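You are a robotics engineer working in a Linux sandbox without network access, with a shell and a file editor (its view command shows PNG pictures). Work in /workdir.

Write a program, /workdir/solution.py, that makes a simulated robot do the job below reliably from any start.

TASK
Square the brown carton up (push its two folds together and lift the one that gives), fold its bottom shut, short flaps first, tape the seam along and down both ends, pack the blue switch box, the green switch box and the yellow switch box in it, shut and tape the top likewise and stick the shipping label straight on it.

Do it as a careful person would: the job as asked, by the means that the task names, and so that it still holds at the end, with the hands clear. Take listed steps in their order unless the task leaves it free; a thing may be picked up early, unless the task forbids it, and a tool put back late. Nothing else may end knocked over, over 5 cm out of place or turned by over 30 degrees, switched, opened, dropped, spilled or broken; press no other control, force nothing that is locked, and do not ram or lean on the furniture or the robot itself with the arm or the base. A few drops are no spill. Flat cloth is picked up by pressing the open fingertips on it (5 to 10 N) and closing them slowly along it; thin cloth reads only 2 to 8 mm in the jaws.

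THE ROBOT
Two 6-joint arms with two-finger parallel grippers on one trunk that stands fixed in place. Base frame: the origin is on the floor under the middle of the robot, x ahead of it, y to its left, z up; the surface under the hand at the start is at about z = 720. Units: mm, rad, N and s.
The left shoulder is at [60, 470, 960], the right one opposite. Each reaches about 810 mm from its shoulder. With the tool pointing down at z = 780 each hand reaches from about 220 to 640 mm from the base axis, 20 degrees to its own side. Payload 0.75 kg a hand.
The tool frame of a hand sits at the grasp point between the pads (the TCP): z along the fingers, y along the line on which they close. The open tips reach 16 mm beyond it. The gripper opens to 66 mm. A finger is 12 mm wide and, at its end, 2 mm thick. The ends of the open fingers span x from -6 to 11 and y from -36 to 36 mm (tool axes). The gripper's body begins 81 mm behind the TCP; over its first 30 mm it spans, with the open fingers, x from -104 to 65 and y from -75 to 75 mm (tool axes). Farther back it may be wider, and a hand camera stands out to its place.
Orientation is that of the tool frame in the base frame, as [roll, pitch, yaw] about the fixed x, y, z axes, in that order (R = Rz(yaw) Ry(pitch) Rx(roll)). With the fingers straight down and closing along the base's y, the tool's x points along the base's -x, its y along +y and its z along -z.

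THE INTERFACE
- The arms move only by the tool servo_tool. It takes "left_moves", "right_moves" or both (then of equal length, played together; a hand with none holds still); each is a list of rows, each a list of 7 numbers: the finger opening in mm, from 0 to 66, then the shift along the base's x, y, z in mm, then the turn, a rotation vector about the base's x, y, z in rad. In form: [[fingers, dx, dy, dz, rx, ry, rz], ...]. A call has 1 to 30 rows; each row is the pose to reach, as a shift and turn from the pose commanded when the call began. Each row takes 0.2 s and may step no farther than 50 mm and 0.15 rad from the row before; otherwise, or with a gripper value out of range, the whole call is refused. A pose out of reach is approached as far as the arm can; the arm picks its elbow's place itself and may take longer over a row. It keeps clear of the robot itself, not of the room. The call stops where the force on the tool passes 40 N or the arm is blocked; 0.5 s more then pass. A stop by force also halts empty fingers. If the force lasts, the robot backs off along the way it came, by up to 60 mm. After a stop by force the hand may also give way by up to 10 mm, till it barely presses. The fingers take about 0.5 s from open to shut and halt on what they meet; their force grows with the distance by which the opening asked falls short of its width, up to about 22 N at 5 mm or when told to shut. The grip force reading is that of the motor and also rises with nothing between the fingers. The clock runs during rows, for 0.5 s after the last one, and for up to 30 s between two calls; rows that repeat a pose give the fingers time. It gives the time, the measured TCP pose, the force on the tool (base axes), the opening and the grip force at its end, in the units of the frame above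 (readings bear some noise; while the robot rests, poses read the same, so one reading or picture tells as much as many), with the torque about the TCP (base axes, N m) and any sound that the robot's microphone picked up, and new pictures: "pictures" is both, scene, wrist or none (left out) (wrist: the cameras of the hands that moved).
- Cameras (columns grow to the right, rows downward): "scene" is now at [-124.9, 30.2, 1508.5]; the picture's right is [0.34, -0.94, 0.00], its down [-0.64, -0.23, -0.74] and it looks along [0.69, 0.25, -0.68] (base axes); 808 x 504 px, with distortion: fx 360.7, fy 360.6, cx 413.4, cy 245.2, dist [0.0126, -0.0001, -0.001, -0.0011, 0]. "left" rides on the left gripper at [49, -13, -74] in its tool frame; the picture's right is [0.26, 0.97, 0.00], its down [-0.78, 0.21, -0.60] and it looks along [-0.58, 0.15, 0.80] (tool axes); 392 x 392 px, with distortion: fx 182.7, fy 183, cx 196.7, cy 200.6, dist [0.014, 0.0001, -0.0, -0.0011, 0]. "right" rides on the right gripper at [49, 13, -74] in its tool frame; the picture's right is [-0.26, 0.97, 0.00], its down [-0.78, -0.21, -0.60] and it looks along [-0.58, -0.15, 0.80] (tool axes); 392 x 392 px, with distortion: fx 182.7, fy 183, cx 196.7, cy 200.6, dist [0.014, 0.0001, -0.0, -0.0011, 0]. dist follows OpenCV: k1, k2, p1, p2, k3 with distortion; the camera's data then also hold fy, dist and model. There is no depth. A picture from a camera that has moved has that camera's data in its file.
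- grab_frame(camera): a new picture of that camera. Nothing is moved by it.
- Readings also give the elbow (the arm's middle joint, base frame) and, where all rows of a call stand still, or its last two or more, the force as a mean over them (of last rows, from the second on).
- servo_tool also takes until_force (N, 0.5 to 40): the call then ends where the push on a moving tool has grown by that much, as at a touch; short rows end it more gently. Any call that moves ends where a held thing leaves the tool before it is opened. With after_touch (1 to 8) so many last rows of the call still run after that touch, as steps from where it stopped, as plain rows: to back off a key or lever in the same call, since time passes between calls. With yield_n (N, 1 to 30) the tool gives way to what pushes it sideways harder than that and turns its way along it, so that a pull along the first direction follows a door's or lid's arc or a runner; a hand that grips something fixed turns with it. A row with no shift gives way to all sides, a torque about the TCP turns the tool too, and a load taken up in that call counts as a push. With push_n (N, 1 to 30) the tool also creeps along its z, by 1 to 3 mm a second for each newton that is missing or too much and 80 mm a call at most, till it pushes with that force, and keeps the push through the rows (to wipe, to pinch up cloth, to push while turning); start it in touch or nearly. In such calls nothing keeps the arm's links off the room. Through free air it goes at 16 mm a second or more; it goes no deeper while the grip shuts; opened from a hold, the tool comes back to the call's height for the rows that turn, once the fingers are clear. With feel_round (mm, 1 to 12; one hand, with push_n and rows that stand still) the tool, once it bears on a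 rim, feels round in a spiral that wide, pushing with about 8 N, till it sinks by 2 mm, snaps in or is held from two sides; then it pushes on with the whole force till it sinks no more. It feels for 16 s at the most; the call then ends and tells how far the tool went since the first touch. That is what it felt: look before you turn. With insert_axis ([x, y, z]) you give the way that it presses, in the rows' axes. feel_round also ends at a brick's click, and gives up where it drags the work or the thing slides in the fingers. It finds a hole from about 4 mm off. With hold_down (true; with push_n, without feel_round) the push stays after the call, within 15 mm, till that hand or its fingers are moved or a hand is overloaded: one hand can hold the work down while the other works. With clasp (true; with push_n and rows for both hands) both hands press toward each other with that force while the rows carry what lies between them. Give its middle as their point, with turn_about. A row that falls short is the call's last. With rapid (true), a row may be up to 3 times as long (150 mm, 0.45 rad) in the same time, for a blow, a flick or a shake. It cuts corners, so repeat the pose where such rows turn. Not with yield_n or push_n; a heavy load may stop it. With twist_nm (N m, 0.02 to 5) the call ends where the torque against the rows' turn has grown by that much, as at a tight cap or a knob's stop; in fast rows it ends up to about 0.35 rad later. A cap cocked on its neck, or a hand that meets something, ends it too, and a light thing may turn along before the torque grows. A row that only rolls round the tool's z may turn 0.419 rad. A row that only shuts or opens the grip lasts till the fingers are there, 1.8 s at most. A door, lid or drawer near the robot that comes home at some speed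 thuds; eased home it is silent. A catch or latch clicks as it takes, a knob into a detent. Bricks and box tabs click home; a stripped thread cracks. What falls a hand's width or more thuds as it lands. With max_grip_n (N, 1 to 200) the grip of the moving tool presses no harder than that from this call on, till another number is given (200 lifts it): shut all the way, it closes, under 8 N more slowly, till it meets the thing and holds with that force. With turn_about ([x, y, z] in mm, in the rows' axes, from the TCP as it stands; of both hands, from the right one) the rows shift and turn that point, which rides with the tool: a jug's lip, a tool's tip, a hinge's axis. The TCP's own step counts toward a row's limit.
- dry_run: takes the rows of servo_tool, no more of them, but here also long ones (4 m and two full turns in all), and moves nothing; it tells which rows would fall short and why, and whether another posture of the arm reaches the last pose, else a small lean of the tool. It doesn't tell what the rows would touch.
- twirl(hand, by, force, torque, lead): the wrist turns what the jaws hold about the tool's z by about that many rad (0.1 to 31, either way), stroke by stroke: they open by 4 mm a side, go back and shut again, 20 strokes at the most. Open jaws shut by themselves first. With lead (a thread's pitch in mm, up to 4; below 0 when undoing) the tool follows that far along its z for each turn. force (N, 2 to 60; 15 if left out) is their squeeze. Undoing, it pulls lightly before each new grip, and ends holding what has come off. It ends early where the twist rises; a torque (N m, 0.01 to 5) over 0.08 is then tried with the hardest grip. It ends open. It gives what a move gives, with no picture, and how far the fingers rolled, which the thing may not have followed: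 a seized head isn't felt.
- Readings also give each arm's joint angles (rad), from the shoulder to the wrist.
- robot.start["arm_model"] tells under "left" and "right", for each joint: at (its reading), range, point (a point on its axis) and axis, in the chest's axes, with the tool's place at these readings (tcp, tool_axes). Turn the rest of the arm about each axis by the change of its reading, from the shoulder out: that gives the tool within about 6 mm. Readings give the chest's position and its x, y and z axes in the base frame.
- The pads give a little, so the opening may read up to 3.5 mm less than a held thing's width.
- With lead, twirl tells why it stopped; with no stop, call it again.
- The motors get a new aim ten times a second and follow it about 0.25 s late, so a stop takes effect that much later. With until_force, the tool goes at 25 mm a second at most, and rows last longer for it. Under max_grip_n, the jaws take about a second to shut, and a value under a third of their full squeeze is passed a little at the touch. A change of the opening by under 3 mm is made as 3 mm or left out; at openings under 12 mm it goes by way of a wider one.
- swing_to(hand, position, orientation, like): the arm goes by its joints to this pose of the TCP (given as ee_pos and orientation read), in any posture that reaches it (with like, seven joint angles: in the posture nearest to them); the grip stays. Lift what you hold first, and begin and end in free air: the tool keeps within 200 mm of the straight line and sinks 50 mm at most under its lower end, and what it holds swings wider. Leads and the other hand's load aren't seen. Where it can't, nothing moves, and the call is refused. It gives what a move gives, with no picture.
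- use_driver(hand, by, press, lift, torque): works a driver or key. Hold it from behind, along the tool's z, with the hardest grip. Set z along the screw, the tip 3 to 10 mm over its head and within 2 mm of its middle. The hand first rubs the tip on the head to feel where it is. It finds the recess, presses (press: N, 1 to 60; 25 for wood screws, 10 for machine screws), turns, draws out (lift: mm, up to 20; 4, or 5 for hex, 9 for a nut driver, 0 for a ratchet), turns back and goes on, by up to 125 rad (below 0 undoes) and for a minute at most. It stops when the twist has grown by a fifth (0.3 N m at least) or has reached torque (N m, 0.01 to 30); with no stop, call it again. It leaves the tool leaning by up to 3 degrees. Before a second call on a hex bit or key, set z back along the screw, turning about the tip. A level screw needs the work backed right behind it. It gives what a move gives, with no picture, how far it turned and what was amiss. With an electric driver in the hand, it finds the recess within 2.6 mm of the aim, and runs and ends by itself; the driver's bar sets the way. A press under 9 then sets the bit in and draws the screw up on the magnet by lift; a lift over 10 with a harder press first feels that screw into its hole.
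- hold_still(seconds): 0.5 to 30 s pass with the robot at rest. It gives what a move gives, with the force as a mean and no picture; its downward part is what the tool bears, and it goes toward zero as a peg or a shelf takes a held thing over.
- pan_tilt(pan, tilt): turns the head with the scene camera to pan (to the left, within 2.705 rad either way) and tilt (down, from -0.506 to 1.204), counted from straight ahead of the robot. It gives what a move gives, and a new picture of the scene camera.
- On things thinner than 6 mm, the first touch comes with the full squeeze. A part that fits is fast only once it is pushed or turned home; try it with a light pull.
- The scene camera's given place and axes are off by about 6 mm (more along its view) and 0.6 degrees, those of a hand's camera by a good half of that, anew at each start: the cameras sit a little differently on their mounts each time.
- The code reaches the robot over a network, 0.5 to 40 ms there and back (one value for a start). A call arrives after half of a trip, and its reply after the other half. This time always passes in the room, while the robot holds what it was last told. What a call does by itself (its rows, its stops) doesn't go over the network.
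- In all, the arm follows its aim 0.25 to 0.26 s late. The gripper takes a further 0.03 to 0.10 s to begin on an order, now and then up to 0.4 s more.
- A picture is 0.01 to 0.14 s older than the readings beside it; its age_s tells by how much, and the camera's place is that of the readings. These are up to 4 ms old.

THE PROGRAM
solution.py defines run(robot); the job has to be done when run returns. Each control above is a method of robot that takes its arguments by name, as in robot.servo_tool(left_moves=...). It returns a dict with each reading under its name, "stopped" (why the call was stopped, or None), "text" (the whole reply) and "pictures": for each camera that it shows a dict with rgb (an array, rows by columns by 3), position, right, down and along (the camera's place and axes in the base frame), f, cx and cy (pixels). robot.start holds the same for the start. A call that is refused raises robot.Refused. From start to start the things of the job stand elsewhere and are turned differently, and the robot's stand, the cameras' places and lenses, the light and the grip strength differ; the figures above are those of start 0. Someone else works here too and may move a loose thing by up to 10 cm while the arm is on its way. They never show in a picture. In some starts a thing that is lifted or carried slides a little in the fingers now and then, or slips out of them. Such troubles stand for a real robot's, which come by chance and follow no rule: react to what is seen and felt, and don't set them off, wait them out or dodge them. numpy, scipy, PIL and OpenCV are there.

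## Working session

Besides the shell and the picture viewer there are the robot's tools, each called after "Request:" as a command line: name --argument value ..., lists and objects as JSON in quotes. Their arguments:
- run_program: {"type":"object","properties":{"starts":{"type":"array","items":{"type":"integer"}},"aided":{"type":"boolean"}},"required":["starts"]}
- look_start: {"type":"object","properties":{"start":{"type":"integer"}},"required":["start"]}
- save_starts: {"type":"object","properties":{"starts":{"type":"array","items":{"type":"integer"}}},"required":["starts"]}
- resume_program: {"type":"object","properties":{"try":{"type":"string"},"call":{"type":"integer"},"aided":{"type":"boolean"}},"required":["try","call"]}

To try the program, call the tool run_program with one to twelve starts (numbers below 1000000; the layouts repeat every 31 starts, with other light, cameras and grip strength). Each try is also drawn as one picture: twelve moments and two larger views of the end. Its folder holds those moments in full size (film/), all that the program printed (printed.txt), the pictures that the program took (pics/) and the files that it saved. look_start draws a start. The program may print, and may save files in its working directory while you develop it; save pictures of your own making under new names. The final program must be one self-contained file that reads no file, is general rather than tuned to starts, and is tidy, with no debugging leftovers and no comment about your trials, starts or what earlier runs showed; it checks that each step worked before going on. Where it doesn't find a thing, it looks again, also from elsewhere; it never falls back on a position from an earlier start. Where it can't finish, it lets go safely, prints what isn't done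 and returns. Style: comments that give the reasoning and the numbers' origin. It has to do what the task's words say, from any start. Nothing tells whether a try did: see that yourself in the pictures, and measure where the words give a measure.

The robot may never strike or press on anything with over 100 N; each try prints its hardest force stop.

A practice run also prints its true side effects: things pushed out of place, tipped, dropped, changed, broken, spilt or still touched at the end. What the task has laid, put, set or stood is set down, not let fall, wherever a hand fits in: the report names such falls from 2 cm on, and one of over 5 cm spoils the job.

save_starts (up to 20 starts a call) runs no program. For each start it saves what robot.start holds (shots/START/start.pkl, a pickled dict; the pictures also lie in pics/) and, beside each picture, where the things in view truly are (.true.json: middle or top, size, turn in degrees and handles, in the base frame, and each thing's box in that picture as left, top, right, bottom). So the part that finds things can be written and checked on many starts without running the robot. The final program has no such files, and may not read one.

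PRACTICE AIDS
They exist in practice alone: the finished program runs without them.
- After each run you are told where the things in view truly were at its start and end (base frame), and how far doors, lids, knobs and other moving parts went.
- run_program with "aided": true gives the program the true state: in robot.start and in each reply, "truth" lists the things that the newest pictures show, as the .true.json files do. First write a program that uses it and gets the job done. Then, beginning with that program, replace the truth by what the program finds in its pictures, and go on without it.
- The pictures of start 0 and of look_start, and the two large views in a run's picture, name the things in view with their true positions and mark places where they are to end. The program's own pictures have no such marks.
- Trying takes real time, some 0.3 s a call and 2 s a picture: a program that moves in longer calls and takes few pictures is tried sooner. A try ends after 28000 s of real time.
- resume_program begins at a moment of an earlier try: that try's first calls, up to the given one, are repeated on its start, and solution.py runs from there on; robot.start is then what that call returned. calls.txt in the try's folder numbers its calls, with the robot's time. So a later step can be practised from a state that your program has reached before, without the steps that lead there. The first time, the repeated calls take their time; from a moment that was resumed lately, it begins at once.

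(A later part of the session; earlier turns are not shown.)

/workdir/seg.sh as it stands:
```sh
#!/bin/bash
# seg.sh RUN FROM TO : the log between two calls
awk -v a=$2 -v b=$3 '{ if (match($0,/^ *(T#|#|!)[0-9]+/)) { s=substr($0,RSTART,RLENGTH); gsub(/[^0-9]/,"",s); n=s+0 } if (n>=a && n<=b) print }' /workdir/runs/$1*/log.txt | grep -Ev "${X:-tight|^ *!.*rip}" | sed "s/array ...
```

```bash
cd /workdir; cat src/e_find.py src/l_turn.py
```

```text
# ----------------------------------------------------------------------------------------------
# Finding things anywhere on the bench: templates are slid over a view from straight above.
# ----------------------------------------------------------------------------------------------
AREA = ((120.0, 820.0), (-860.0, 560.0))       # x and y of all the bench that a hand can reach


def from_above(camera, name, height, cell):
    xs, ys = (np.arange(*span, cell) for span in AREA)
    return camera.at(name, np.stack([*np.meshgrid(xs, ys, indexing="ij"), np.full((len(xs), len(ys)), height)], -1))


def search(layers, template, radius, cell, angles):
    """Best (x, y, heading) and score.  template(u, v) gives a weight for each layer."""
    half = int(radius / cell)
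    dx, dy = np.meshgrid(*[np.arange(-half, half + 1) * cell] * 2, indexing="ij")
    best = (-np.inf, None)
    for angle in angles:
        c, s = np.cos(angle), np.sin(angle)
        total = sum(cv2.filter2D(layer, -1, weights.astype(np.float32), borderType=cv2.BORDER_CONSTANT)
                    for layer, weights in zip(layers, template(c * dx + s * dy, c * dy - s * dx)))
        i, j = np.unravel_index(np.argmax(total), total.shape)
        if total[i, j] > best[0]:
            best = (float(total[i, j]), vec(AREA[0][0] + i * cell, AREA[1][0] + j * cell, angle))
    return best[1], best[0]


def rectangle(u, v, length, width):
    return ((np.abs(u) < length / 2) & (np.abs(v) < width / 2)).astype(float)


def mean_of(mask):
    return mask / max(mask.sum(), 1)


def flat_shape(place):
    return Carton("lying", place, FOLDED).shape()


def find_flat_carton(camera):
    """The place of the folded carton, or None."""
    cell, length, width = 5.0, LENGTH + WIDTH, 2 * (LONG_CREASE + FLAP)

    def template(u, v):
        inside = rectangle(u, v, length, width)
        return [(2 * inside - rectangle(u, v, length + 40, width + 40)) / inside.sum()]

    middle, score = search([from_above(camera, "votes", BENCH + 10, cell)], template, 265, cell, np.arange(0, 180, 3) * DEG)
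    if score < 0.5:
        return None
    fits = []
    for angle in (middle[2], middle[2] - np.pi):
        place = Fit(lambda x: [(camera, flat_shape(x))], vec(*middle[:2], angle), (10, 10, 0.05), (8, 5, 3)).x
        # The dark slots between the flaps lie 30 mm off the middle, and tell one end from the other.
        p, R = on_bench(place, 12)
        ys = np.r_[-125:-55:4, 55:125:4]
        light = camera.at("light", p + np.array([[(x, y, 0) for y in ys] for x in np.arange(-46.0, -13)]) @ R.T).mean(1)
        fits.append((light.min() / np.median(light), place))
    return min(fits, key=lambda f: f[0])[1]


def find_box(camera, colour, lift=0.0):
    """The place of a switch box so high over the bench, or None: a coloured top with a pale label."""
    cell, top = 3.0, BENCH + lift + BOX[2]
    coloured = from_above(camera, colour, top, cell)
    light = from_above(camera, "light", top, cell)
    pale = (np.linalg.norm(from_above(camera, "hue", top, cell) - 0.05, axis=-1) < 0.3) & (light > 90)

    def template(u, v):
        face, label = rectangle(u, v, BOX[0], BOX[1]), rectangle(u, v, 80, 40)
        ends = face * (np.abs(u) > 42)
        round_ = rectangle(u, v, BOX[0] + 40, BOX[1] + 40) - rectangle(u, v, BOX[0] + 8, BOX[1] + 8)
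        return [mean_of(ends) + 0.4 * mean_of(face - label - ends > 0) - 0.6 * mean_of(label) - 0.8 * mean_of(round_),
                0.3 * mean_of(label) - 0.3 * mean_of(ends)]

    place, score = search([coloured, pale.astype(np.float32)], template, 95, cell, np.arange(0, 180, 6) * DEG)
    if score < 0.45:
        return None
    place = Fit(lambda x: [(camera, box_shape(colour, x, lift))], place, (6, 6, 0.08), (4, 3, 3), spacing=5).x
    # On the bench, one coloured end and the pale bench beside it would pass for a box.
    p, R = on_bench(place, top - BENCH)
    ends = camera.at(colour, p + np.array([[(s * u, v, 0) for u in (46, 50, 54) for v in range(-20, 21, 5)] for s in (1, -1)]) @ R.T)
    return place if lift or ends.mean(1).min() > 0.2 else None


def find_gun(camera):
    """The place of the tape gun on the bench, or None: a red core, and a red handle lower down."""
    cell = 4.0

    def template(u, v):
        radius, handle = np.hypot(u, v), rectangle(u + 125, v + 27, 110, 20)
        return [0.5 * mean_of(radius < 34) - 0.3 * mean_of((radius > 44) & (radius < 60)),
                0.5 * mean_of(handle) - 0.3 * mean_of(rectangle(u + 125, v + 27, 110, 70) - handle)]

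    place, score = search([from_above(camera, "red", BENCH + height, cell) for height in (53, 34)],
                          template, 200, cell, np.arange(0, 360, 6) * DEG)
    say('   gun?',place/(1,1,DEG),round(score,2))
    if score < 0.45:
        return None
    return Fit(lambda x: [(camera, part.posed(on_bench(x))) for part in GUN], place, (6, 6, 0.06), (5, 4, 3), spacing=5).x


def find_label(camera):
    """The place of the label on its black feeder, or None.  The feeder hands it toward the robot."""
    cell = 3.0
    light, white = (from_above(camera, name, FEEDER_TOP, cell) for name in ("light", "white"))
    black = np.clip(3 - 4.5 * light / np.median(light), 0, 1)

    def template(u, v):
        label = rectangle(u, v, *LABEL[:2])
        feeder = rectangle(u - 15, v, 140, 114) * (1 - rectangle(u, v, *LABEL[:2] + 8))
        return [0.5 * mean_of(label), mean_of(feeder) - 0.7 * mean_of(label)]

    place, score = search([white, black], template, 110, cell, np.arange(-80, 81, 5) * DEG)
    if score < 0.8:
        return None
    return Fit(lambda x: [(camera, LABEL_SHAPE.posed(on_bench(x)))], place, (5, 5, 0.06), (3, 3, 2), spacing=4).x


def find_thing(camera, name):
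    if name in BOXES:
        return find_box(camera, name)
    return {"gun": find_gun, "fallen gun": find_fallen_gun, "label": find_label}[name](camera)


def filled(camera, shape):
    """The share of the outline that has the shape's colour just inside, where the black robot does not hide it."""
    _, _, pixels, normals = shape.outline(camera, 4)
    inside = pixels[:, None] - normals[:, None] * vec(2, 4, 6)[:, None]
    inside = inside[(camera.sample("light", inside) > 55).all(1)] if len(pixels) else ()
    return float((camera.sample(shape.colour, inside) > 0.35).any(1).mean()) if len(inside) > 8 else 0.0


def bulk_of(name, place):
    return box_shape(name, place) if name in BOXES else (GUN_BULK if name == "gun" else FEEDER_BULK).posed(on_bench(place))


# ----------------------------------------------------------------------------------------------
# Finding the opened carton again near where it should be.
# ----------------------------------------------------------------------------------------------
# How far the upper flaps may be off.  The front one shows only against the carton itself, so it is left out.
UPPER_FLAPS = np.r_[0, [0.1] * 3, [0] * 4]


def agreement(camera, shape, shifts=np.zeros((1, 3))):
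    """For each shift of the shape, from -1 to 1: is it brown inside its outline, and not outside?"""
    blocks, places, pixels, normals = shape.outline(camera, 12)
    if len(pixels) < 10:
        return np.full(len(shifts), -1.0)
    edge = camera.project(shape.points(blocks, places) + shifts[:, None])
    return sum(camera.sample("votes", edge - way * normals) - camera.sample("votes", edge + way * normals)
               for way in (3, 9)).mean(1) / 4


def refit(cameras, carton, corner=0.0, flaps=0.0, place=(10, 10, 0.08), reaches=(9, 6, 4, 3)):
    """The carton fitted to pictures, and the fit; the arguments tell how far its numbers may be off."""
    def state(x):
        return carton.changed(place=x[:3], corner=x[3], flaps=x[4:])

    start = np.r_[carton.place, carton.corner, carton.flaps]
    spread = np.r_[place, corner, np.broadcast_to(flaps, 8)]
    free = np.eye(len(start))[spread > 0]

    def scene(x):
        shape = state(start + x @ free).shape()
        return [(camera, shape) for camera in cameras]

    fit = Fit(scene, np.zeros(len(free)), spread[spread > 0], reaches, spacing=6)
    return state(start + fit.x @ free), fit


def find_carton(camera, carton, corners=None, within=40.0, turn=8):
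    """The carton, looked for within so many mm and degrees of where it was, or None.  `corners`
    are the corner angles to try, if that angle is unknown."""
    flaps = UPPER_FLAPS * (carton.flaps < 80 * DEG) * (carton.corner > 60 * DEG)
    steps = np.arange(-within, within + 1, 13.0)
    shifts = np.array([(x, y, 0) for x in steps for y in steps])
    guesses = []
    for corner in corners or [carton.corner]:
        for angle in np.arange(-turn, turn + 1, 8) * DEG:
            guess = carton.changed(place=carton.place + angle * Z, corner=corner)
            scores = agreement(camera, guess.shape(), shifts)
            guesses.append((scores.max(), guess.changed(place=guess.place + shifts[scores.argmax()])))
    best = [guess for _, guess in sorted(guesses, key=lambda g: -g[0])[:4]]
    found, fit = max((refit([camera], guess, 0.2 * bool(corners), flaps) for guess in best), key=lambda f: f[1].share)
    found.share = fit.share
    return found if fit.share > 0.6 else None
# ----------------------------------------------------------------------------------------------
# Turning the carton over.  It is clasped by its end walls and laid on its back, then stood up again.
# ----------------------------------------------------------------------------------------------
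LYING = vec(430, -200, -90 * DEG)          # turned from WORK, so that the right wrist bends less
LAID_DOWN = Carton("upright", LYING).changed(stance="lying")
CLASP = 7.0        # N: the carton weighs 1 N, and a fingertip sinks into its card from about 10 N


def move_carton(job, goal):
    """Clasp the standing carton, and lay it on its back or else slide it, to be as the goal is."""
    carton, tilt = job.carton, SQUARE * (goal.stance == "lying")
    start, frames, lift = carton.pose, [], 18 * np.sin(tilt)       # of the back flap's edge, its lowest, over the bench
    for k in np.linspace(0, 1, 7):
        height = lift + carton.foot * np.cos(k * tilt) + (WIDTH / 2 + CARD) * np.sin(k * tilt)
        frames.append(compose(on_bench(carton.place + k * (goal.place - carton.place), height), (np.zeros(3), rot_x(-k * tilt))))
    down = raised(frames[-1], -lift)
    # To be laid down, it is held at a spot from which it would hang back down.  It then ends on its
    # back whether it turns with the fingertips or swings between them.
    spot = (-56, -12) if tilt else (0, 15)

    def clasping(arm, frame, roll, dip, gap=0.0):
        """A shut hand nearly square to its end wall, since only the fingers' very ends have friction."""
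        s = SIDE[arm.side]
        return (*compose(frame, hand_at(vec(-s * (LENGTH / 2 + CARD + gap), *spot), rot_x(roll * DEG) @ aim(90 - 90 * s, dip))), 0.0)

    paths = {arm: job.best(arm, [
        [raised(clasping(arm, start, roll, dip, 40), 30), clasping(arm, start, roll, dip, 14),
         *(clasping(arm, frame, roll, dip) for frame in (start, *frames, down)),
         clasping(arm, down, roll, dip, 14), raised(clasping(arm, down, roll, dip, 45), 40)]
        for dip in dips for roll in (45, 30, 60, 15, 75, 0)], "carton") for arm, dips in ((job.left, (8, 0, 15, 25)), (job.right, (15, 8, 20)))}
    job.begin(paths)
    if not job.carton_stayed():
        return

    def go(first, last, newtons, speed, **options):
        job.move({arm: path[first:last] for arm, path in paths.items()}, speed, **options,
                 push={arm: SIDE[arm.side] * newtons * start[1][:, 0] for arm in paths})

    go(1, 2, 0, 100)
    for newtons in (2, CLASP):
        go(2, 3, newtons, 30, rest=1)
    go(3, 6, CLASP, 70)
    go(6, -3, CLASP, 70)
    go(-3, -2, CLASP, 30, rest=1)
    go(-3, -2, 2, 30)
    go(-2, None, 0, 80)
    job.carton = goal


def carton_at_work(job):
    """Look at the standing carton.  True if it is where the hands reach all of it; else it is slid there."""
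    job.look_round()
    held, job.carton = job.carton, job.carton.sprung()
    carton = job.find_carton(held) if held.flaps[:4].min() > 80 * DEG else job.find_carton()       # tape may hold shut flaps
    if norm(carton.place[:2] - WORK[:2]) < 35 and abs(carton.place[2] - WORK[2]) < 10 * DEG:
        return True
    move_carton(job, carton.changed(place=WORK))
    return False
```

```bash
cd /workdir; cat src/o_room.py src/m_pack.py
```

```text
# ----------------------------------------------------------------------------------------------
# Making room.  The flat carton lies hemmed in, or askew, or too far off for the left hand, so it
# is slid to where both hands can get at its folds, and boxes in the way are set aside.
# ----------------------------------------------------------------------------------------------
HANDY = vec(390, -160, -87 * DEG)          # where both arms are stiffest along the carton
NEAREST = 348                              # x of its middle; nearer, it would overhang the bench too far
SLIDING = 6.0                              # N on each hand
BENCH_FRICTION = 0.4


def footprint(length, width):
    """Points that fill a rectangle just over the bench, as balls of no size."""
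    return np.array([(u, v, 20, 0) for u in np.linspace(-length / 2, length / 2, 13) for v in np.linspace(-width / 2, width / 2, 9)])


FLAT_PRINT = footprint(LENGTH + WIDTH, 2 * (LONG_CREASE + FLAP))
OPEN_PRINT = footprint(LENGTH + 30, 2 * (LONG_CREASE + FLAP))


def apart(a, b):
    """How far a corner of the flat carton moves from one place to the other, roughly."""
    return norm((b - a) * (1, 1, 230))


def between(*places, step=25.0):
    return np.vstack([np.linspace(a, b, 2 + int(apart(a, b) / step)) for a, b in zip(places, places[1:])])


def plan_room(job):
    """The places through which to slide the carton (none, if it lies well); the boxes that have to go,
    each with whether it blocks that slide; and balls that fill all the room that is needed."""
    start = job.carton.place
    things = {name: bulk_of(name, place) for name, place in job.places.items()}
    hands = np.vstack([hand_balls(pose[:2], OPEN) for stage in fold_stages(job, np.zeros(3))[1:] for pose in stage.values()]) - (0, 0, BENCH, 0)
    hands = hands[hands[:, 2] - hands[:, 3] < 95]
    at_start = {name: clearance(placed(FLAT_PRINT, start), shape) for name, shape in things.items()}

    def needed(goal):
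        return np.vstack([placed(hands, goal), placed(OPEN_PRINT, *between(goal, WORK, step=80)[:-1])])

    def cost(goal, way):
        """1 for a slide, 3 for each box to be moved, and more for each thing that is passed closely."""
        total = bool(way) + apart(goal, HANDY) / 250 + sum(map(apart, [start] + way, way)) / 500
        swept = placed(FLAT_PRINT, *between(start, *way)) if way else placed(FLAT_PRINT, goal)
        for name, shape in things.items():
            room = clearance(needed(goal) if name in BOXES else placed(hands, goal), shape) + (0 if way else 6)
            room = min(room, clearance(swept, shape) + max(12 - at_start[name], 0))
            crowding = max(14 - room, 0) / 5 + 2 * max(6 - room, 0)
            total += min(crowding, 3) if name in BOXES else crowding
        return total

    def in_reach(goal, room=AMPLE):        # the rising flaps must also miss the robot's table
        return clearance(placed(footprint(340, 262), goal), FURNITURE) > room - 6 and \
            all(job.merit(arm, path, FURNITURE) > room for arm, path in together(*fold_stages(job, goal)).items())

    handy = abs(start[2] - HANDY[2]) < 22 * DEG and in_reach(start, 5)     # a slide ends a few mm off its goal
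    best = (cost(start, []) if handy else np.inf, start, [])
    goals = [vec(x, y, angle * DEG) for x in range(NEAREST, 470, 12) for y in range(-280, -80, 12) for angle in range(-105, -69, 5)]
    for least, goal in sorted(((cost(goal, []) + 1 + apart(start, goal) / 500, goal) for goal in goals), key=lambda g: g[0]):
        if least >= best[0]:
            break
        if apart(start, goal) > 8 and in_reach(goal):
            turning = [vec(*spot[:2] + shift, angle) for spot in (start, goal) for shift in ((0, 0), (40, 0), (-40, 0), (0, 40), (0, -40))
                       for angle in (start[2], goal[2])]
            ways = [[goal]] + [[a, b, goal] for a, b in zip(turning[::2], turning[1::2])
                               if abs(goal[2] - start[2]) > 15 * DEG and a[0] >= min(start[0], NEAREST)]
            best = min(best, *((cost(goal, way), goal, way) for way in ways), key=lambda b: b[0])
    total, goal, way = best
    say('   room',round(total,1),start/(1,1,DEG),[w/(1,1,DEG) for w in way])
    if total > 35:
        raise Failed("there is no room to square the carton up")
    swept = placed(FLAT_PRINT, *between(start, *way)) if way else placed(FLAT_PRINT, goal)
    boxes = {name: clearance(swept, things[name]) <= min(6, at_start[name] - 6) for name in BOXES if name in things}
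    boxes = {name: on_way for name, on_way in boxes.items() if on_way or clearance(needed(goal), things[name]) <= 6 * bool(way)}
    return way, boxes, np.vstack([swept, needed(goal), placed(OPEN_PRINT, WORK, LYING)])


def pressing_on(arm, spot, dip, skew, place, height=0.0):
    """A shut hand on this spot of the flat carton, skewed so far from pointing away from its shoulder."""
    p, R = on_bench(place, np.interp(spot[0], (-190, -30), (7.7, 13.4)) + height)      # its folded walls gape a little
    point = p + R @ vec(*spot, 0)
    return hand_at(point, aim(heading(point - shoulder(arm.side)) / DEG + skew, dip), 0.0, TIP_LOWEST)


def pressing_ways(job, arm, places):
    """Spots by which this hand can take the carton along, each with its worth and the hand's path."""
    obstacles, ways = job.things("carton", "bench"), []
    for spot in [vec(u, v) for u in (-170, -135, -85, 0, 85, 135, 170) for v in (0, -60, 60, -110, 110)]:
        for dip, skew in ((80, 0), (72, 0), (72, 30), (72, -30), (65, 0), (65, 30), (65, -30), (60, 0)):
            path = [pressing_on(arm, spot, dip, skew, *stage) for stage in ((places[0], 70), (places[0], 12), *zip(places), (places[-1], 60))]
            # Nearer to the robot than 280 the carton may overhang the bench.
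            if all(pose[0][0] > 280 and joint_room(inverse(arm.side, *pose[:2])) > 0.08 for pose in path) and job.merit(arm, path, obstacles) > 5:
                ways.append((spot, 3 * dip - 0.3 * abs(spot[1]), path))     # steep fingers grip best, and walls are firmer than flaps
                break
    return ways


def sliding_paths(job, places):
    """For each hand, a way onto the carton, along with it and off it; None if there is none."""
    lefts = pressing_ways(job, job.left, places)
    pairs = [(min(norm(a - b), 260) + worth_a + worth_b, left, right)       # only hands far apart can turn it
             for b, worth_b, right in (pressing_ways(job, job.right, places) if lefts else ()) for a, worth_a, left in lefts if norm(a - b) > 150]
    for _, left, right in sorted(pairs, key=lambda pair: -pair[0]):
        if all(gap_between(arm_balls(job.left, inverse("left", *a[:2]), 0), arm_balls(job.right, inverse("right", *b[:2]), 0)) > 15
               for a, b in zip(left, right)):
            return {job.left: left, job.right: right}
    return None


def slide(job, way):
    """Slide the flat carton through these places, or as far as one setting of the hands allows."""
    places = between(job.carton.place, *way, step=45)
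    paths = next(filter(None, (sliding_paths(job, places[:count]) for count in range(len(places), 1, -1))), None)
    if paths is None:                      # too far off for one hand: the other draws it nearer, unturned
        places = between(places[0], vec(*way[-1][:2], places[0][2]), step=45)
        ways = [(worth - norm(spot), arm, path) for arm in job.rig.arms for spot, worth, path in pressing_ways(job, arm, places)]
        if not ways:
            raise Failed("the flat carton is out of the hands' reach")
        paths = dict([max(ways, key=lambda w: w[0])[1:]])
    count = min(map(len, paths.values())) - 3
    say('   slide',count,'of',len(places),*[(np.round(p[2][0]),round(np.arcsin(-p[2][1][2,2])/DEG)) for p in paths.values()])
    job.begin(paths)
    if not job.carton_stayed():
        return
    down = {arm: -SLIDING * Z for arm in paths}
    job.move({arm: path[1:2] for arm, path in paths.items()}, 100)
    job.move({arm: path[2:3] for arm, path in paths.items()}, 30, push=down, rest=1)
    # Each millimetre by which the card is not where it was thought would change the push by 3 N.
    paths = {arm: [raised(pose, arm.pose[0][2] - arm.target[0][2]) for pose in path] for arm, path in paths.items()}
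    for n in range(3, count + 2):
        steps = {arm: path[n][0] - path[n - 1][0] for arm, path in paths.items()}
        job.move({arm: path[n:n + 1] for arm, path in paths.items()}, 60,
                 push={arm: down[arm] + BENCH_FRICTION * SLIDING * step / max(norm(step), 5) for arm, step in steps.items()})
    job.move({arm: [arm.target] for arm in paths}, push=down, rest=1)
    job.move({arm: path[-1:] for arm, path in paths.items()}, 80)
    job.carton = Carton("lying", places[count - 1], FOLDED)


def room_made(job):
    """One step toward room for squaring up; True once there is that room."""
    way, boxes, reserved = plan_room(job)
    if not any(shift_box(job, colour, reserved) for colour in boxes):
        if any(boxes.values()) or (boxes and not way):
            raise Failed("there is no room for the boxes")
        if way:
            slide(job, way)
    return not (boxes or way)
# ----------------------------------------------------------------------------------------------
# The switch boxes.  A box's frame lies under its middle, x along it; a grip is the hand in that frame.
# ----------------------------------------------------------------------------------------------
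BOX_MASS = 0.2
BOX_BALLS = np.array([(x, 0, BOX[2] / 2, 38) for x in (-38, 0, 38)])
FLOOR = 2 * CARD + 0.5             # of the carton, over the bench


def box_grip(dip, ahead=0.0):
    return hand_at(vec(ahead, 0, BOX[2] - 19), aim(0, dip))


# Only at this slant does the hand fit between the long flaps: its camera then ends 110 mm before
# the fingertips and its mount 35 mm beyond them, so the box is held that far beyond its middle.
PACKING_GRIP = box_grip(60, 30)
PLAIN_GRIPS = [box_grip(dip) for dip in (80, 65, 50)] + [box_grip(65, ahead) for ahead in (-36, 30)]
OFF_MIDDLE = 27.0                  # the gripper, 154 mm wide, gets no nearer to an end of the carton
RELAY = vec(350, 20)               # where both hands get at a box with ease
STRETCHED = 1.14                   # rad at the shoulder; leaning out farther, its motor cannot lift a box
HEMMED_IN = -2.0                   # mm of room; the balls that stand for the fingers are about that much too large
SLOT = 76.0                        # the room that a box needs with the fingers beside it


def reaching(place, grip, opening=OPEN):
    """The hand's way down onto a box at this place."""
    grasp = compose(on_bench(place), grip)
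    return [(*raised(grasp, height), opening) for height in (110, 35, 0)]


def way_to_box(job, arm, place, grips, obstacles):
    """The best way down to a box that stands there: its merit, the grip, and the place end for end as it
    suits.  The fingers count as closed on it, as their slanted backs just nudge a close neighbour aside."""
    options = []
    for grip, spot in itertools.product(grips, (place, place + np.pi * Z)):
        path = reaching(spot, grip, BOX[1])
        merit = min(job.merit(arm, path, obstacles), AMPLE)
        if merit > -np.inf:
            merit = min(merit, 250 * (STRETCHED - inverse(arm.side, *path[-1][:2])[1]))
        options.append((merit, grip, spot))
    return max(options, key=lambda option: option[0])


def on_the_bench(job):
    """A test of a box's place.  The bench's sides may lie close, but what stands on it shows how far it goes."""
    across = np.concatenate([shape.centres[:, 1] + s * np.abs(shape.axes[:, 1]).sum(1) for shape in job.shapes() for s in (1, -1)])
    return lambda place: all(across.min() + 26 < y < across.max() - 26 for y in placed(BOX_BALLS, place)[:, 1])


def drag_box(job, colour):
    obstacles, safe = job.things(colour), on_the_bench(job)
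    job.places[colour] = drag(job, job.rig.arms, colour, BOX_BALLS, BOX[2], 5.0, RELAY, lambda place: safe(place) and any(
        way_to_box(job, arm, place, PLAIN_GRIPS, obstacles)[0] >= AMPLE for arm in job.rig.arms))


def take_box(job, arm, colour, grip):
    """Lift the box; False if it has gone, or had to be drawn into the open first."""
    place = way_to_box(job, arm, job.places[colour], [grip], job.things(colour))[2]
    job.begin({arm: reaching(place, grip)})
    for stage, options in ((1, {}), (2, {"speed": 50, "until_force": 20})):
        camera = job.rig.look(arm.side)
        place = Fit(lambda x: [(camera, box_shape(colour, x))], place, (5, 5, 0.06), (14, 9, 6, 4), spacing=4).x
        say('   box',colour,place/(1,1,DEG),round(filled(camera, box_shape(colour, place)),2))
        if filled(camera, box_shape(colour, place)) < 0.7:
            break
        if not job.rig.move({arm: [reaching(place, grip)[stage]]}, **options) or arm.pose[0][2] > arm.target[0][2] + 7:
            job.move({arm: reaching(place, grip)[:1]})     # a finger has come down on something
            drag_box(job, colour)
            return False
    else:
        job.rig.grip(arm, 0, rest=2)
    if not BOX[2] - 6 < arm.width < BOX[1] + 5:
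        job.let_go(arm)
        job.move({arm: reaching(place, grip)[:1]})
        job.note(colour, find_box(job.rig.look(arm.side), colour))
        return False
    del job.places[colour]
    job.carried = (arm, colour, place, grip)
    p, R = invert(grip)
    arm.load, arm.held = (BOX_MASS, p + R @ (BOX[2] / 2 * Z)), moved(BOX_BALLS, (p, R))
    job.back_off(arm, 100, 100)
    return True


def set_box_down(job, arm, colour, place, grip):
    path = reaching(place, grip, 0.0)
    job.begin({arm: path})
    job.move({arm: [raised(path[2], 15)]})
    job.move({arm: path[2:]}, 30, push={arm: -1 * Z}, rest=1)
    job.let_go(arm)
    job.places[colour] = place
    job.back_off(arm, 90)


def place_for_box(job, colour, holds, reserved):
    """One of these arms and grips, and a place to which it can bring the box, clear of the reserved balls; or
    None.  Best is one from which the right hand can pack it, else one that the left can come back to."""
    standing = Carton("upright", WORK).shape()
    now, later = job.things(colour), joined(job.things(colour, "carton"), standing)
    others = joined(job.things(colour, "bench"), standing)
    safe, spots = on_the_bench(job), []
    for x, y in sorted(((x, y) for x in range(320, 680, 20) for y in range(-600, 400, 20)), key=lambda s: norm(s - RELAY)):
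        for turn in (0, -30, 30, -60, 60, 90):
            spot = vec(x, y, heading(vec(x, y) - shoulder("right")[:2]) + turn * DEG)
            balls = placed(BOX_BALLS, spot)
            if safe(spot):
                spots.append((min([clearance(balls, others)] + [gap_between(balls, zone) + 6 for zone in reserved]), spot))
    for need, direct in ((AMPLE - 1, True), (3, True), (3, False))[:2 + len(reserved)]:
        for spot in (spot for room, spot in spots if room > need):
            if not direct or way_to_box(job, job.right, spot, [PACKING_GRIP], later)[0] > need:
                for arm, grip in holds:
                    merit, _, place = way_to_box(job, arm, spot, [grip], now if direct else joined(now, later))
                    if merit > need and (direct or arm is job.left):
                        return arm, grip, place
    return None


def shift_box(job, colour, *reserved):
    """Set the box down in a better place; False if there is none."""
    holds = sorted(((way_to_box(job, arm, job.places[colour], [grip], job.things(colour))[0], arm, grip)
                    for grip in PLAIN_GRIPS for arm in (job.right, job.left)), key=lambda hold: -hold[0])
    if holds[0][0] < HEMMED_IN:
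        drag_box(job, colour)
        return True
    plan = place_for_box(job, colour, [hold[1:] for hold in holds if hold[0] > min(holds[0][0] - 2, 3)], reserved)
    say('   shift',colour,job.places[colour]/(1,1,DEG),plan and (plan[0].side,plan[2]/(1,1,DEG)))
    if plan:
        arm, grip, place = plan
        if take_box(job, arm, colour, grip):
            set_box_down(job, arm, colour, place, grip)
    return bool(plan)


def empty_hands(job):
    """What a mishap has left in a hand goes back where it stood."""
    for arm in job.rig.arms:
        if arm.load and arm.load[0] == BOX_MASS:
            set_box_down(job, *job.carried)
        elif arm.load:
            put_gun_back(job)


def in_carton(carton, x, y):
    """The place of a box that lies across the carton."""
    return vec(*carton.at(x, y, 0)[:2], carton.place[2] + SQUARE)


def look_inside(job):
    """For each box in the carton, from where to where it reaches along the carton."""
    arm, carton = job.right, job.carton
    R = aim(carton.place[2] / DEG + 90, 98)
    job.begin({arm: [(*hand_at(carton.at(0, -35, 205), R, local=CAMERA_AT), OPEN)]})
    camera, (p, R), inside = job.rig.look("right"), carton.pose, {}
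    for colour in BOXES:
        place = find_box(camera, colour, FLOOR)
        if place is not None:
            x, y, _ = (on_bench(place)[0] - p) @ R
            half = np.abs(level(place[2] - carton.place[2])) @ BOX / 2
            if abs(x) < LENGTH / 2 and abs(y) < WIDTH / 2:
                inside[colour] = (x - half, x + half)
            say('   inside',colour,np.round((x,y,half)))
    return inside


def free_span(inside):
    """The stretch of the carton's floor for the next box: between two boxes, or on the roomier side of one."""
    ends = [-LENGTH / 2, *np.ravel(sorted(inside.values())), LENGTH / 2]
    spans = list(zip(ends[::2], ends[1::2]))
    return spans[1] if len(inside) == 2 else max(spans, key=np.ptp)


def make_room(job, inside):
    """Push the boxes to the carton's ends with the backs of the fingers.  If there is no gap for the
    fingertips, they first draw a box aside by its top."""
    arm, carton, (low, high) = job.right, job.carton, free_span(inside)

    def pushing(x, height, opening=0.0):   # the fingertips that high over the boxes' tops
        return (*compose(on_bench(in_carton(carton, x, 12), FLOOR + height + 19), box_grip(68, 17)), opening)

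    start, way = np.clip((low + high) / 2, -24, 24), 0
    if min(start - low, high - start) < 9:
        left, right = min(inside.values()), max(inside.values())
        choices = ((LENGTH / 2 + left[0], min(left[1] - 10, 24), -1), (LENGTH / 2 - right[1], max(right[0] + 10, -24), 1))
        _, start, way = max(choices, key=lambda choice: min(choice[0], OFF_MIDDLE - choice[1] * choice[2]))
    say('   room',low,high,start,way)
    job.begin({arm: [pushing(start, 158), pushing(start, -12)]})
    if not job.carton_stayed():
        return
    job.move({arm: [pushing(start, 118), pushing(start, 20)]}, 120)
    if way:
        job.move({arm: [pushing(start, 3)]}, 30, push={arm: -5 * Z}, rest=1)
        job.move({arm: [pushing(way * OFF_MIDDLE, 3)]}, 40, push={arm: 5 * (way * level(carton.place[2]) - Z)})
    else:
        job.move({arm: [pushing(start, -12)]}, 60)
        for edge, x in ((low, -18), (high, 18)):
            if abs(edge) < 50 and arm.pose[0][2] < arm.target[0][2] + 7:
                # Opened at a stroke, the fingers would knock the box over.
                job.move({arm: [pushing(start + k * (x - start), -12, arm.opening + k * (OPEN - arm.opening))
                                for k in np.linspace(0.2, 1, 5)]}, 40, rest=1)
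                start = x
    job.move({arm: [raised(arm.target, 25), pushing(0, 60, arm.opening), pushing(0, 158, arm.opening)]}, 120)


def put_in(job, x):
    arm, carton = job.right, job.carton

    def carrying(y, height, opening=0.0):
        return (*compose(on_bench(in_carton(carton, x, y), FLOOR + height), PACKING_GRIP), opening)

    job.begin({arm: [carrying(2, 225), carrying(12, 0)]})
    if not job.carton_stayed():
        raise Jammed("the carton has been moved")
    job.move({arm: [carrying(2, 160), carrying(12, 110), carrying(12, 12)]}, 100)
    job.move({arm: [carrying(12, 0)]}, 30, push={arm: -1 * Z}, rest=1)
    job.let_go(arm, 62.0)
    job.move({arm: [carrying(12, 38, 62.0), carrying(12, 170, 62.0), carrying(12, 200, 62.0)]}, 120)


def pack_next(job):
    """One step toward a packed carton; True once all the boxes are seen to lie in it."""
    empty_hands(job)
    if not carton_at_work(job):
        return False
    inside = look_inside(job) if set(BOXES) - set(job.places) else {}
    waiting = [colour for colour in BOXES if colour not in inside]
    if not waiting:
        return True
    colour, (low, high) = waiting[0], free_span(inside)
    # The first box goes toward the left end, the second toward the right, the last between them.
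    x = np.clip((low + high) / 2, -OFF_MIDDLE, OFF_MIDDLE) if inside else -OFF_MIDDLE
    if min(x - low, high - x) < SLOT / 2 + 12 * (len(inside) == 1):        # the fingertips have to get in between later
        make_room(job, inside)
    elif colour not in job.places:
        job.places[colour] = job.search(colour)
    elif way_to_box(job, job.right, job.places[colour], [PACKING_GRIP], job.things(colour))[0] > 2:
        if take_box(job, job.right, colour, PACKING_GRIP):
            put_in(job, x)
    elif not shift_box(job, colour):
        raise Failed(f"the {colour} box is out of reach")
    return False
```

```bash
cd /workdir; cat src/d_things.py src/g_survey.py; ./seg.sh 110_start203 30 75 | cut -c1-220
```

```text
# ----------------------------------------------------------------------------------------------
# The things of the job, with the sizes measured on them.  A place is (x, y, heading).
# ----------------------------------------------------------------------------------------------
LENGTH, WIDTH, FLAP, CARD = 220.0, 160.0, 80.0, 3.5    # the carton's inside, its flaps, its card
LONG_CREASE, SHORT_CREASE = 51.0, 47.0     # from half height; the long flaps close over the short
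FOLDED, SQUARE = 2 * DEG, 90 * DEG         # the angle at a fold; a shut flap has turned by SQUARE too
FRONT, LEFT, BACK, RIGHT = range(4)
BOX = vec(115, 52, 46)
BOXES = ("blue", "green", "yellow")        # in the task's order
LABEL, FEEDER_TOP = vec(114, 76, 0.3), BENCH + 75


def on_bench(place, height=0.0):
    """The pose of a place at this height over the bench."""
    return vec(place[0], place[1], BENCH + height), rot_z(place[2])


class Carton:
    """The carton as last seen.  Its frame lies in its middle: x toward the right (short) wall, y
    toward the back (long) wall, z toward the flaps to be shut next.  It is "lying" on its front
    wall, "inverted" on its open top flaps, or "upright" on its shut bottom.  Flap angles count
    inward from in line with the wall: the upper four, then the lower four."""

    def __init__(self, stance, place, corner=SQUARE, upper=(0, 0, 0, 0)):
        self.stance, self.place, self.corner = stance, np.array(place, float), corner
        self.flaps = np.r_[upper, [SQUARE * (stance == "upright")] * 4].astype(float)

    def changed(self, **values):
        other = Carton(self.stance, self.place)
        other.__dict__.update(self.__dict__, **values)
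        return other

    def with_upper(self, *angles):
        return self.changed(flaps=np.r_[angles, self.flaps[4:]])

    def sprung(self):
        """Let go, folded flaps spring back by about half, unless a long one keeps the short ones down."""
        front, left, back, right = self.flaps[:4]
        front, short = (30 * DEG if 55 * DEG < front < 80 * DEG else front), (SQUARE if front > 20 * DEG else 62 * DEG)
        return self.with_upper(*np.minimum((front, left, back, right), (51 * DEG, short) * 2))

    def shut(self):
        return self.with_upper(*[SQUARE] * 4)

    @property
    def foot(self):
        """From its middle down to what it stands on, or will stand on."""
        return LONG_CREASE + (CARD / 2 if self.flaps[4] > SQUARE / 2 else FLAP)

    @property
    def pose(self):
        if self.stance == "lying":
            p, R = on_bench(self.place, CARD + WIDTH / 2 * np.sin(self.corner))
            return p, R @ rot_x(SQUARE)
        return on_bench(self.place, self.foot)

    def walls(self):
        """For each wall: its middle, direction, inward normal, half length and crease height."""
        slant, normal = level(self.corner), level(self.corner - SQUARE)
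        return [(middle - inward * CARD / 2, along, inward, half, crease) for middle, along, inward, half, crease in (
            (-WIDTH / 2 * slant, X, Y, LENGTH / 2, LONG_CREASE), (-LENGTH / 2 * X, slant, normal, WIDTH / 2, SHORT_CREASE),
            (WIDTH / 2 * slant, X, -Y, LENGTH / 2, LONG_CREASE), (LENGTH / 2 * X, slant, -normal, WIDTH / 2, SHORT_CREASE))]

    def shape(self, pose=None):
        """The four walls, then the eight flaps, which 6 mm slots keep apart."""
        walls = self.walls()
        centres = [middle for middle, *_ in walls]
        axes = [np.column_stack([along * half, Z * crease, inward * CARD / 2]) for _, along, inward, half, crease in walls]
        for n, angle in enumerate(self.flaps):
            (middle, along, inward, half, crease), end = walls[n % 4], Z * (1 if n < 4 else -1)
            out, face = end * np.cos(angle) + inward * np.sin(angle), inward * np.cos(angle) - end * np.sin(angle)
            centres.append(middle + end * crease + out * FLAP / 2)
            axes.append(np.column_stack([along * (half - 3), out * FLAP / 2, face * CARD / 2]))
        return Shape("carton", centres, axes).posed(pose or self.pose)

    def at(self, x, y, height):
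        """A point of the standing carton; the height counts from the upper long creases."""
        p, R = self.pose
        return p + R @ vec(x, y, LONG_CREASE + height)

    def on_flap(self, wall, degrees, radius, along=0.0, off=0.0):
        """A point so far off the outer face of an upper flap at this angle, and that face's normal."""
        (p, R), (middle, direction, inward, _, crease) = self.pose, self.walls()[wall]
        out = Z * np.cos(degrees * DEG) + inward * np.sin(degrees * DEG)
        face = Z * np.sin(degrees * DEG) - inward * np.cos(degrees * DEG)
        return p + R @ (middle + direction * along + Z * crease + out * radius + face * (CARD / 2 + off)), R @ face


def box_shape(colour, place, lift=0.0):
    """A box as far as its colour reaches in the pictures."""
    return block(colour, BOX - (3, 1.4, 0.3)).posed(on_bench(place, BOX[2] / 2 + lift))


def drum(colour, radius, height, centre, sides=16):
    """An upright cylinder, as blocks that make up a polygon."""
    half = np.diag([radius * 0.99, radius * np.tan(np.pi / sides), height / 2])
    return Shape(colour, [centre] * (sides // 2), [rot_z(2 * np.pi * k / sides) @ half for k in range(sides // 2)])


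# Tape gun frame: origin on the roll's axis, in the plane of the side that it lies on; x from the
# handle toward the roller, z along the roll's axis.
GUN = (block("red", (126, 19, 26), (-124, -26.3, 30)), drum("red", 36.2, 0.5, (0, 0, 55)), drum("roll", 53, 49, (0, 0, 28.5)))
GUN_BULK = joined(block("gun", (130, 24, 44), (-122, -27, 24)), drum("gun", 53, 58, (0, 0, 29), 8), block("gun", (90, 52, 58), (75, -48, 29)))
ROLLER, ROLLER_RADIUS, GUN_HEIGHT = vec(106, -59, 28), 12.0, 58.0

# The label's frame: its middle, x toward the feeder's back.  The feeder stands 26 mm behind it.
LABEL_SHAPE = block("white", LABEL, (0, 0, FEEDER_TOP - BENCH))
FEEDER_BULK = joined(block("feeder", (122, 122, 75), (26, 0, 37.5)), LABEL_SHAPE)

# The robot's own table, and the nearest that the wall, the next workplace's things and the
# backward-leaning instruction board stand.
FURNITURE = joined(block("room", (800, 1600, 400), (-195, 0, 635)), block("room", (200, 3000, 1200), (1000, 0, 1000)),
                   block("room", (500, 400, 45), (730, -1120, BENCH + 22)),
                   block("room", (100, 760, 340), (50, 0, 170)).posed((vec(660, -170, BENCH), rot_y(30 * DEG))))
BENCH_TOP = block("room", (1800, 3000, 200), (500, 0, BENCH - 100))
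# ----------------------------------------------------------------------------------------------
# The survey.  The hands are up to 6 degrees and 2 cm from where they read, so each first looks at
# the carton and the boxes from all sides; the errors are those that make all pictures agree.
# ----------------------------------------------------------------------------------------------
HEAD = {"pan": -0.15, "tilt": 0.9}                 # shows all of the bench that the hands reach
# Azimuth from the shoulder's, dip, roll and distance: a set in which no two errors look alike.
VIEWS = ((-50, 50, -80, 440), (50, 70, 80, 340), (-25, 90, 80, 340), (50, 110, 80, 340),
         (25, 110, 0, 260), (-50, 110, -80, 340), (50, 70, 40, 440), (-25, 70, -80, 340))
VIEW_SPOT = {"left": vec(400, 70, BENCH), "right": vec(410, -170, BENCH)}
CAMERA_AT, CAMERA_ALONG = vec(49, 0, -74), vec(-0.58, 0, 0.81)
FINGER_ENDS = np.array([[(x, y, TIP[2]) for x in (-3, 8.5)] for y in (-OPEN / 2, OPEN / 2)])      # their corners
JOINT_SPREAD = vec(1.5, 0.7, 0.7, 2.5, 1.5, 2.5) * DEG
HEAD_SPREAD = np.r_[[6.0] * 3, [0.5 * DEG] * 3]


def viewing(spot, R, distance):
    """The pose with this rotation whose camera looks at the spot."""
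    return spot - R @ (CAMERA_AT + distance * CAMERA_ALONG), R


def find_parts(camera):
    places = {colour: find_box(camera, colour) for colour in BOXES}
    places["carton"] = find_flat_carton(camera)
    return {name: place for name, place in places.items() if place is not None}


def part_shape(name, place):
    return flat_shape(place) if name == "carton" else box_shape(name, place)


def take_views(rig, arm):
    spot, s, views = VIEW_SPOT[arm.side], SIDE[arm.side], []
    for azimuth, dip, roll, distance in VIEWS:
        R = aim(heading(spot - shoulder(arm.side)) / DEG + s * azimuth, dip, s * roll)
        rig.swing({arm: inverse(arm.side, *viewing(spot, R, distance))}, rest=1)
        views.append(rig.look(arm.side))
    rig.swing({arm: PARKED})
    return views


def find_mount(cameras):
    """What is known of a hand's errors before the things are looked at, and how surely.  Where its
    camera sits shows in the open fingers' ends, which alone are dark in all its pictures."""
    light = np.percentile([camera.map("light") for camera in cameras], 85, axis=0).astype(np.float32)
    dark = cv2.resize(cv2.GaussianBlur(light, (0, 0), 0.5), None, fx=4, fy=4) < 0.5 * np.median(light)
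    dark = (np.argwhere(cv2.morphologyEx(dark.astype(np.uint8), cv2.MORPH_OPEN, np.ones((7, 7))))[:, ::-1] + 0.5) / 4 - 0.5
    camera, given = cameras[0], np.mean([camera.in_tool[0] for camera in cameras], 0)

    def ends(shift):
        camera.p, camera.R = given + shift, camera.in_tool[1]
        return camera.project(FINGER_ENDS)

    # Each finger is measured by how far it reaches in directions from inward to forward.
    expected = ends(np.zeros(3)).mean(1)
    across = heading(expected[1] - expected[0])
    ways = [np.array([level(inward + s * turn * DEG)[:2] for turn in (0, 20, 40, 60)]).T for inward, s in ((across, -1), (across + np.pi, 1))]
    fingers = [dark[np.linalg.norm(dark - end, axis=1) < 50] for end in expected]
    shift, spread = np.zeros(3), 4.0
    if min(map(len, fingers)):
        reaches = [(finger @ way).max(0) for finger, way in zip(fingers, ways)]
        fit = least_squares(lambda x: np.ravel([(end @ way).max(0) for end, way in zip(ends(x), ways)]) - np.ravel(reaches), shift)
        say('   mount',fit.x,round(np.abs(fit.fun).max(),1))
        if np.abs(fit.fun).max() < 2:
            shift, spread = fit.x, 0.4
    return np.r_[np.zeros(6), shift, np.zeros(3)], np.r_[JOINT_SPREAD, [spread] * 3, [0.3 * DEG] * 3]


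def calibrate(rig, scene, views, places):
    """Fit the cameras' and joints' errors together with the places of the things."""
    shapes = [part_shape(*item) for item in places.items()]
    priors, spreads = zip(*(find_mount(views[side]) for side in SIDE))
    errors = [Fit(lambda x: [(camera.place(x[6:], x[:6]), shape) for camera in views[side] for shape in shapes],
                  prior, spread, (40, 28, 20, 14, 10), spacing=14).x for side, prior, spread in zip(SIDE, priors, spreads)]

    def everything(x):
        cameras = [scene.place(x[:6])] + [camera.place(x[at + 6:at + 12], x[at:at + 6])
                                          for side, at in (("left", 6), ("right", 18)) for camera in views[side]]
        shapes = [part_shape(name, place) for name, place in zip(places, x[30:].reshape(-1, 3))]
        return [(camera, shape) for camera in cameras for shape in shapes]

    seen = np.concatenate(list(places.values()))
    fit = Fit(everything, np.concatenate([np.zeros(6), *errors, seen]), np.concatenate([HEAD_SPREAD, *spreads, [30, 30, 0.1] * len(places)]),
              (12, 8, 6, 4, 3), prior=np.concatenate([np.zeros(6), *priors, seen]))
    rig.head = fit.x[:6]
    for arm, error in zip(rig.arms, (fit.x[6:18], fit.x[18:30])):
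        arm.goal = arm.goal - arm.offset + error[:6]
        arm.offset, arm.mount = error[:6], error[6:]
    return fit, dict(zip(places, fit.x[30:].reshape(-1, 3)))


def survey(rig):
    for arm in rig.arms:
        rig.resync(arm)
    rig.swing({arm: PARKED for arm in rig.arms})
    rig.call("pan_tilt", **HEAD)
    after = find_parts(rig.look())
    for _ in range(3):
        before, views = after, {arm.side: take_views(rig, arm) for arm in rig.arms}
        scene = rig.look()
        after = find_parts(scene)
        # Only what lay still all the while is of use.
        still = {name: place for name, place in after.items()
                 if name in before and norm(place[:2] - before[name][:2]) < 3}
        if "carton" in still:
            fit, places = calibrate(rig, scene, views, still)
            if fit.share > 0.4:
                say("   survey",round(fit.share,2),fit.x[6:12]/DEG,fit.x[18:24]/DEG)
                return places
    raise Failed("the hands' cameras could not be matched with the head's")
#48 t_box.take_box R 365 16 781 e -3 2 -1 a0 F 1 1 2 w66 | 
 box blue [366.6 14. 2.5] 1.0
#50 t_box.take_box R 364 15 747 e -2 1 0 a0 F 1 0 2 w66 | 
#51 t_box.take_box R 364 15 747 e -2 1 0 a0 F -1 -0 6 w51 | 
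 !52 stopped in row 6 (right hand): the held thing left the tool; the commanded pose is now the measured one
 TROUBLE the right hand has lost what it held
#53 ithdraw.let_go R 366 19 854 e 1 2 2 a0 F -0 -0 -2 w14 | 
#54 epeat.withdraw R 365 20 902 e 5 3 12 a1 F 0 -0 -2 w14 | 
#55 epeat.withdraw R 360 19 940 e 4 3 11 a1 F 1 0 -2 w14 | 
#56 epeat.withdraw R 353 18 991 e 4 2 11 a1 F -4 -6 -2 w14 | 
 gun? [ 444. -524. 6.] 0.7
 room 1.2 [ 372.5 -230.3 -89.9] [([ 384., -196., -90.])]
 slide 2 of 2 (([315., -65., 746.]), 80) (([ 378., -313., 751.]), 80)
#61 slide.begin L 316 -68 802 e 1 -2 3 a1 F -2 3 1 w0 | 
#63 slide.begin R 376 -314 804 e -2 -1 -1 a0 F 0 -0 1 w0 | 
#65 oom_made.slide L 316 -69 745 e 1 -3 3 a1 F 0 -1 2 w0 | R 377 -314 746 e -1 -1 -1 a0 F 2 0 1 w0 | 
#66 oom_made.slide L 313 -64 729 e -2 2 -0 a0 F -3 5 18 w0 | R 374 -315 735 e -4 -2 0 a1 F -8 -5 23 w0 | 
#67 oom_made.slide L 324 -33 730 e -3 -1 1 a1 F 3 -8 3 w0 | R 392 -284 735 e 3 -6 1 a1 F -5 -8 18 w0 | 
#68 oom_made.slide L 324 -33 731 e -3 -2 2 a1 F 1 -2 3 w0 | R 393 -284 735 e 3 -6 0 a1 F -4 -5 18 w0 | 
#69 oom_made.slide L 327 -31 793 e -0 1 4 a1 F 1 -0 -3 w0 | R 389 -278 794 e -0 0 -0 a0 F 1 -0 -2 w0 | 
 gun? [ 444. -524. 6.] 0.7
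 room 0.2 [ 387.8 -200.1 -88.2] []
#74 quare_up.begin L 381 6 796 e -0 -0 2 a1 F -1 0 1 w66 | 
```

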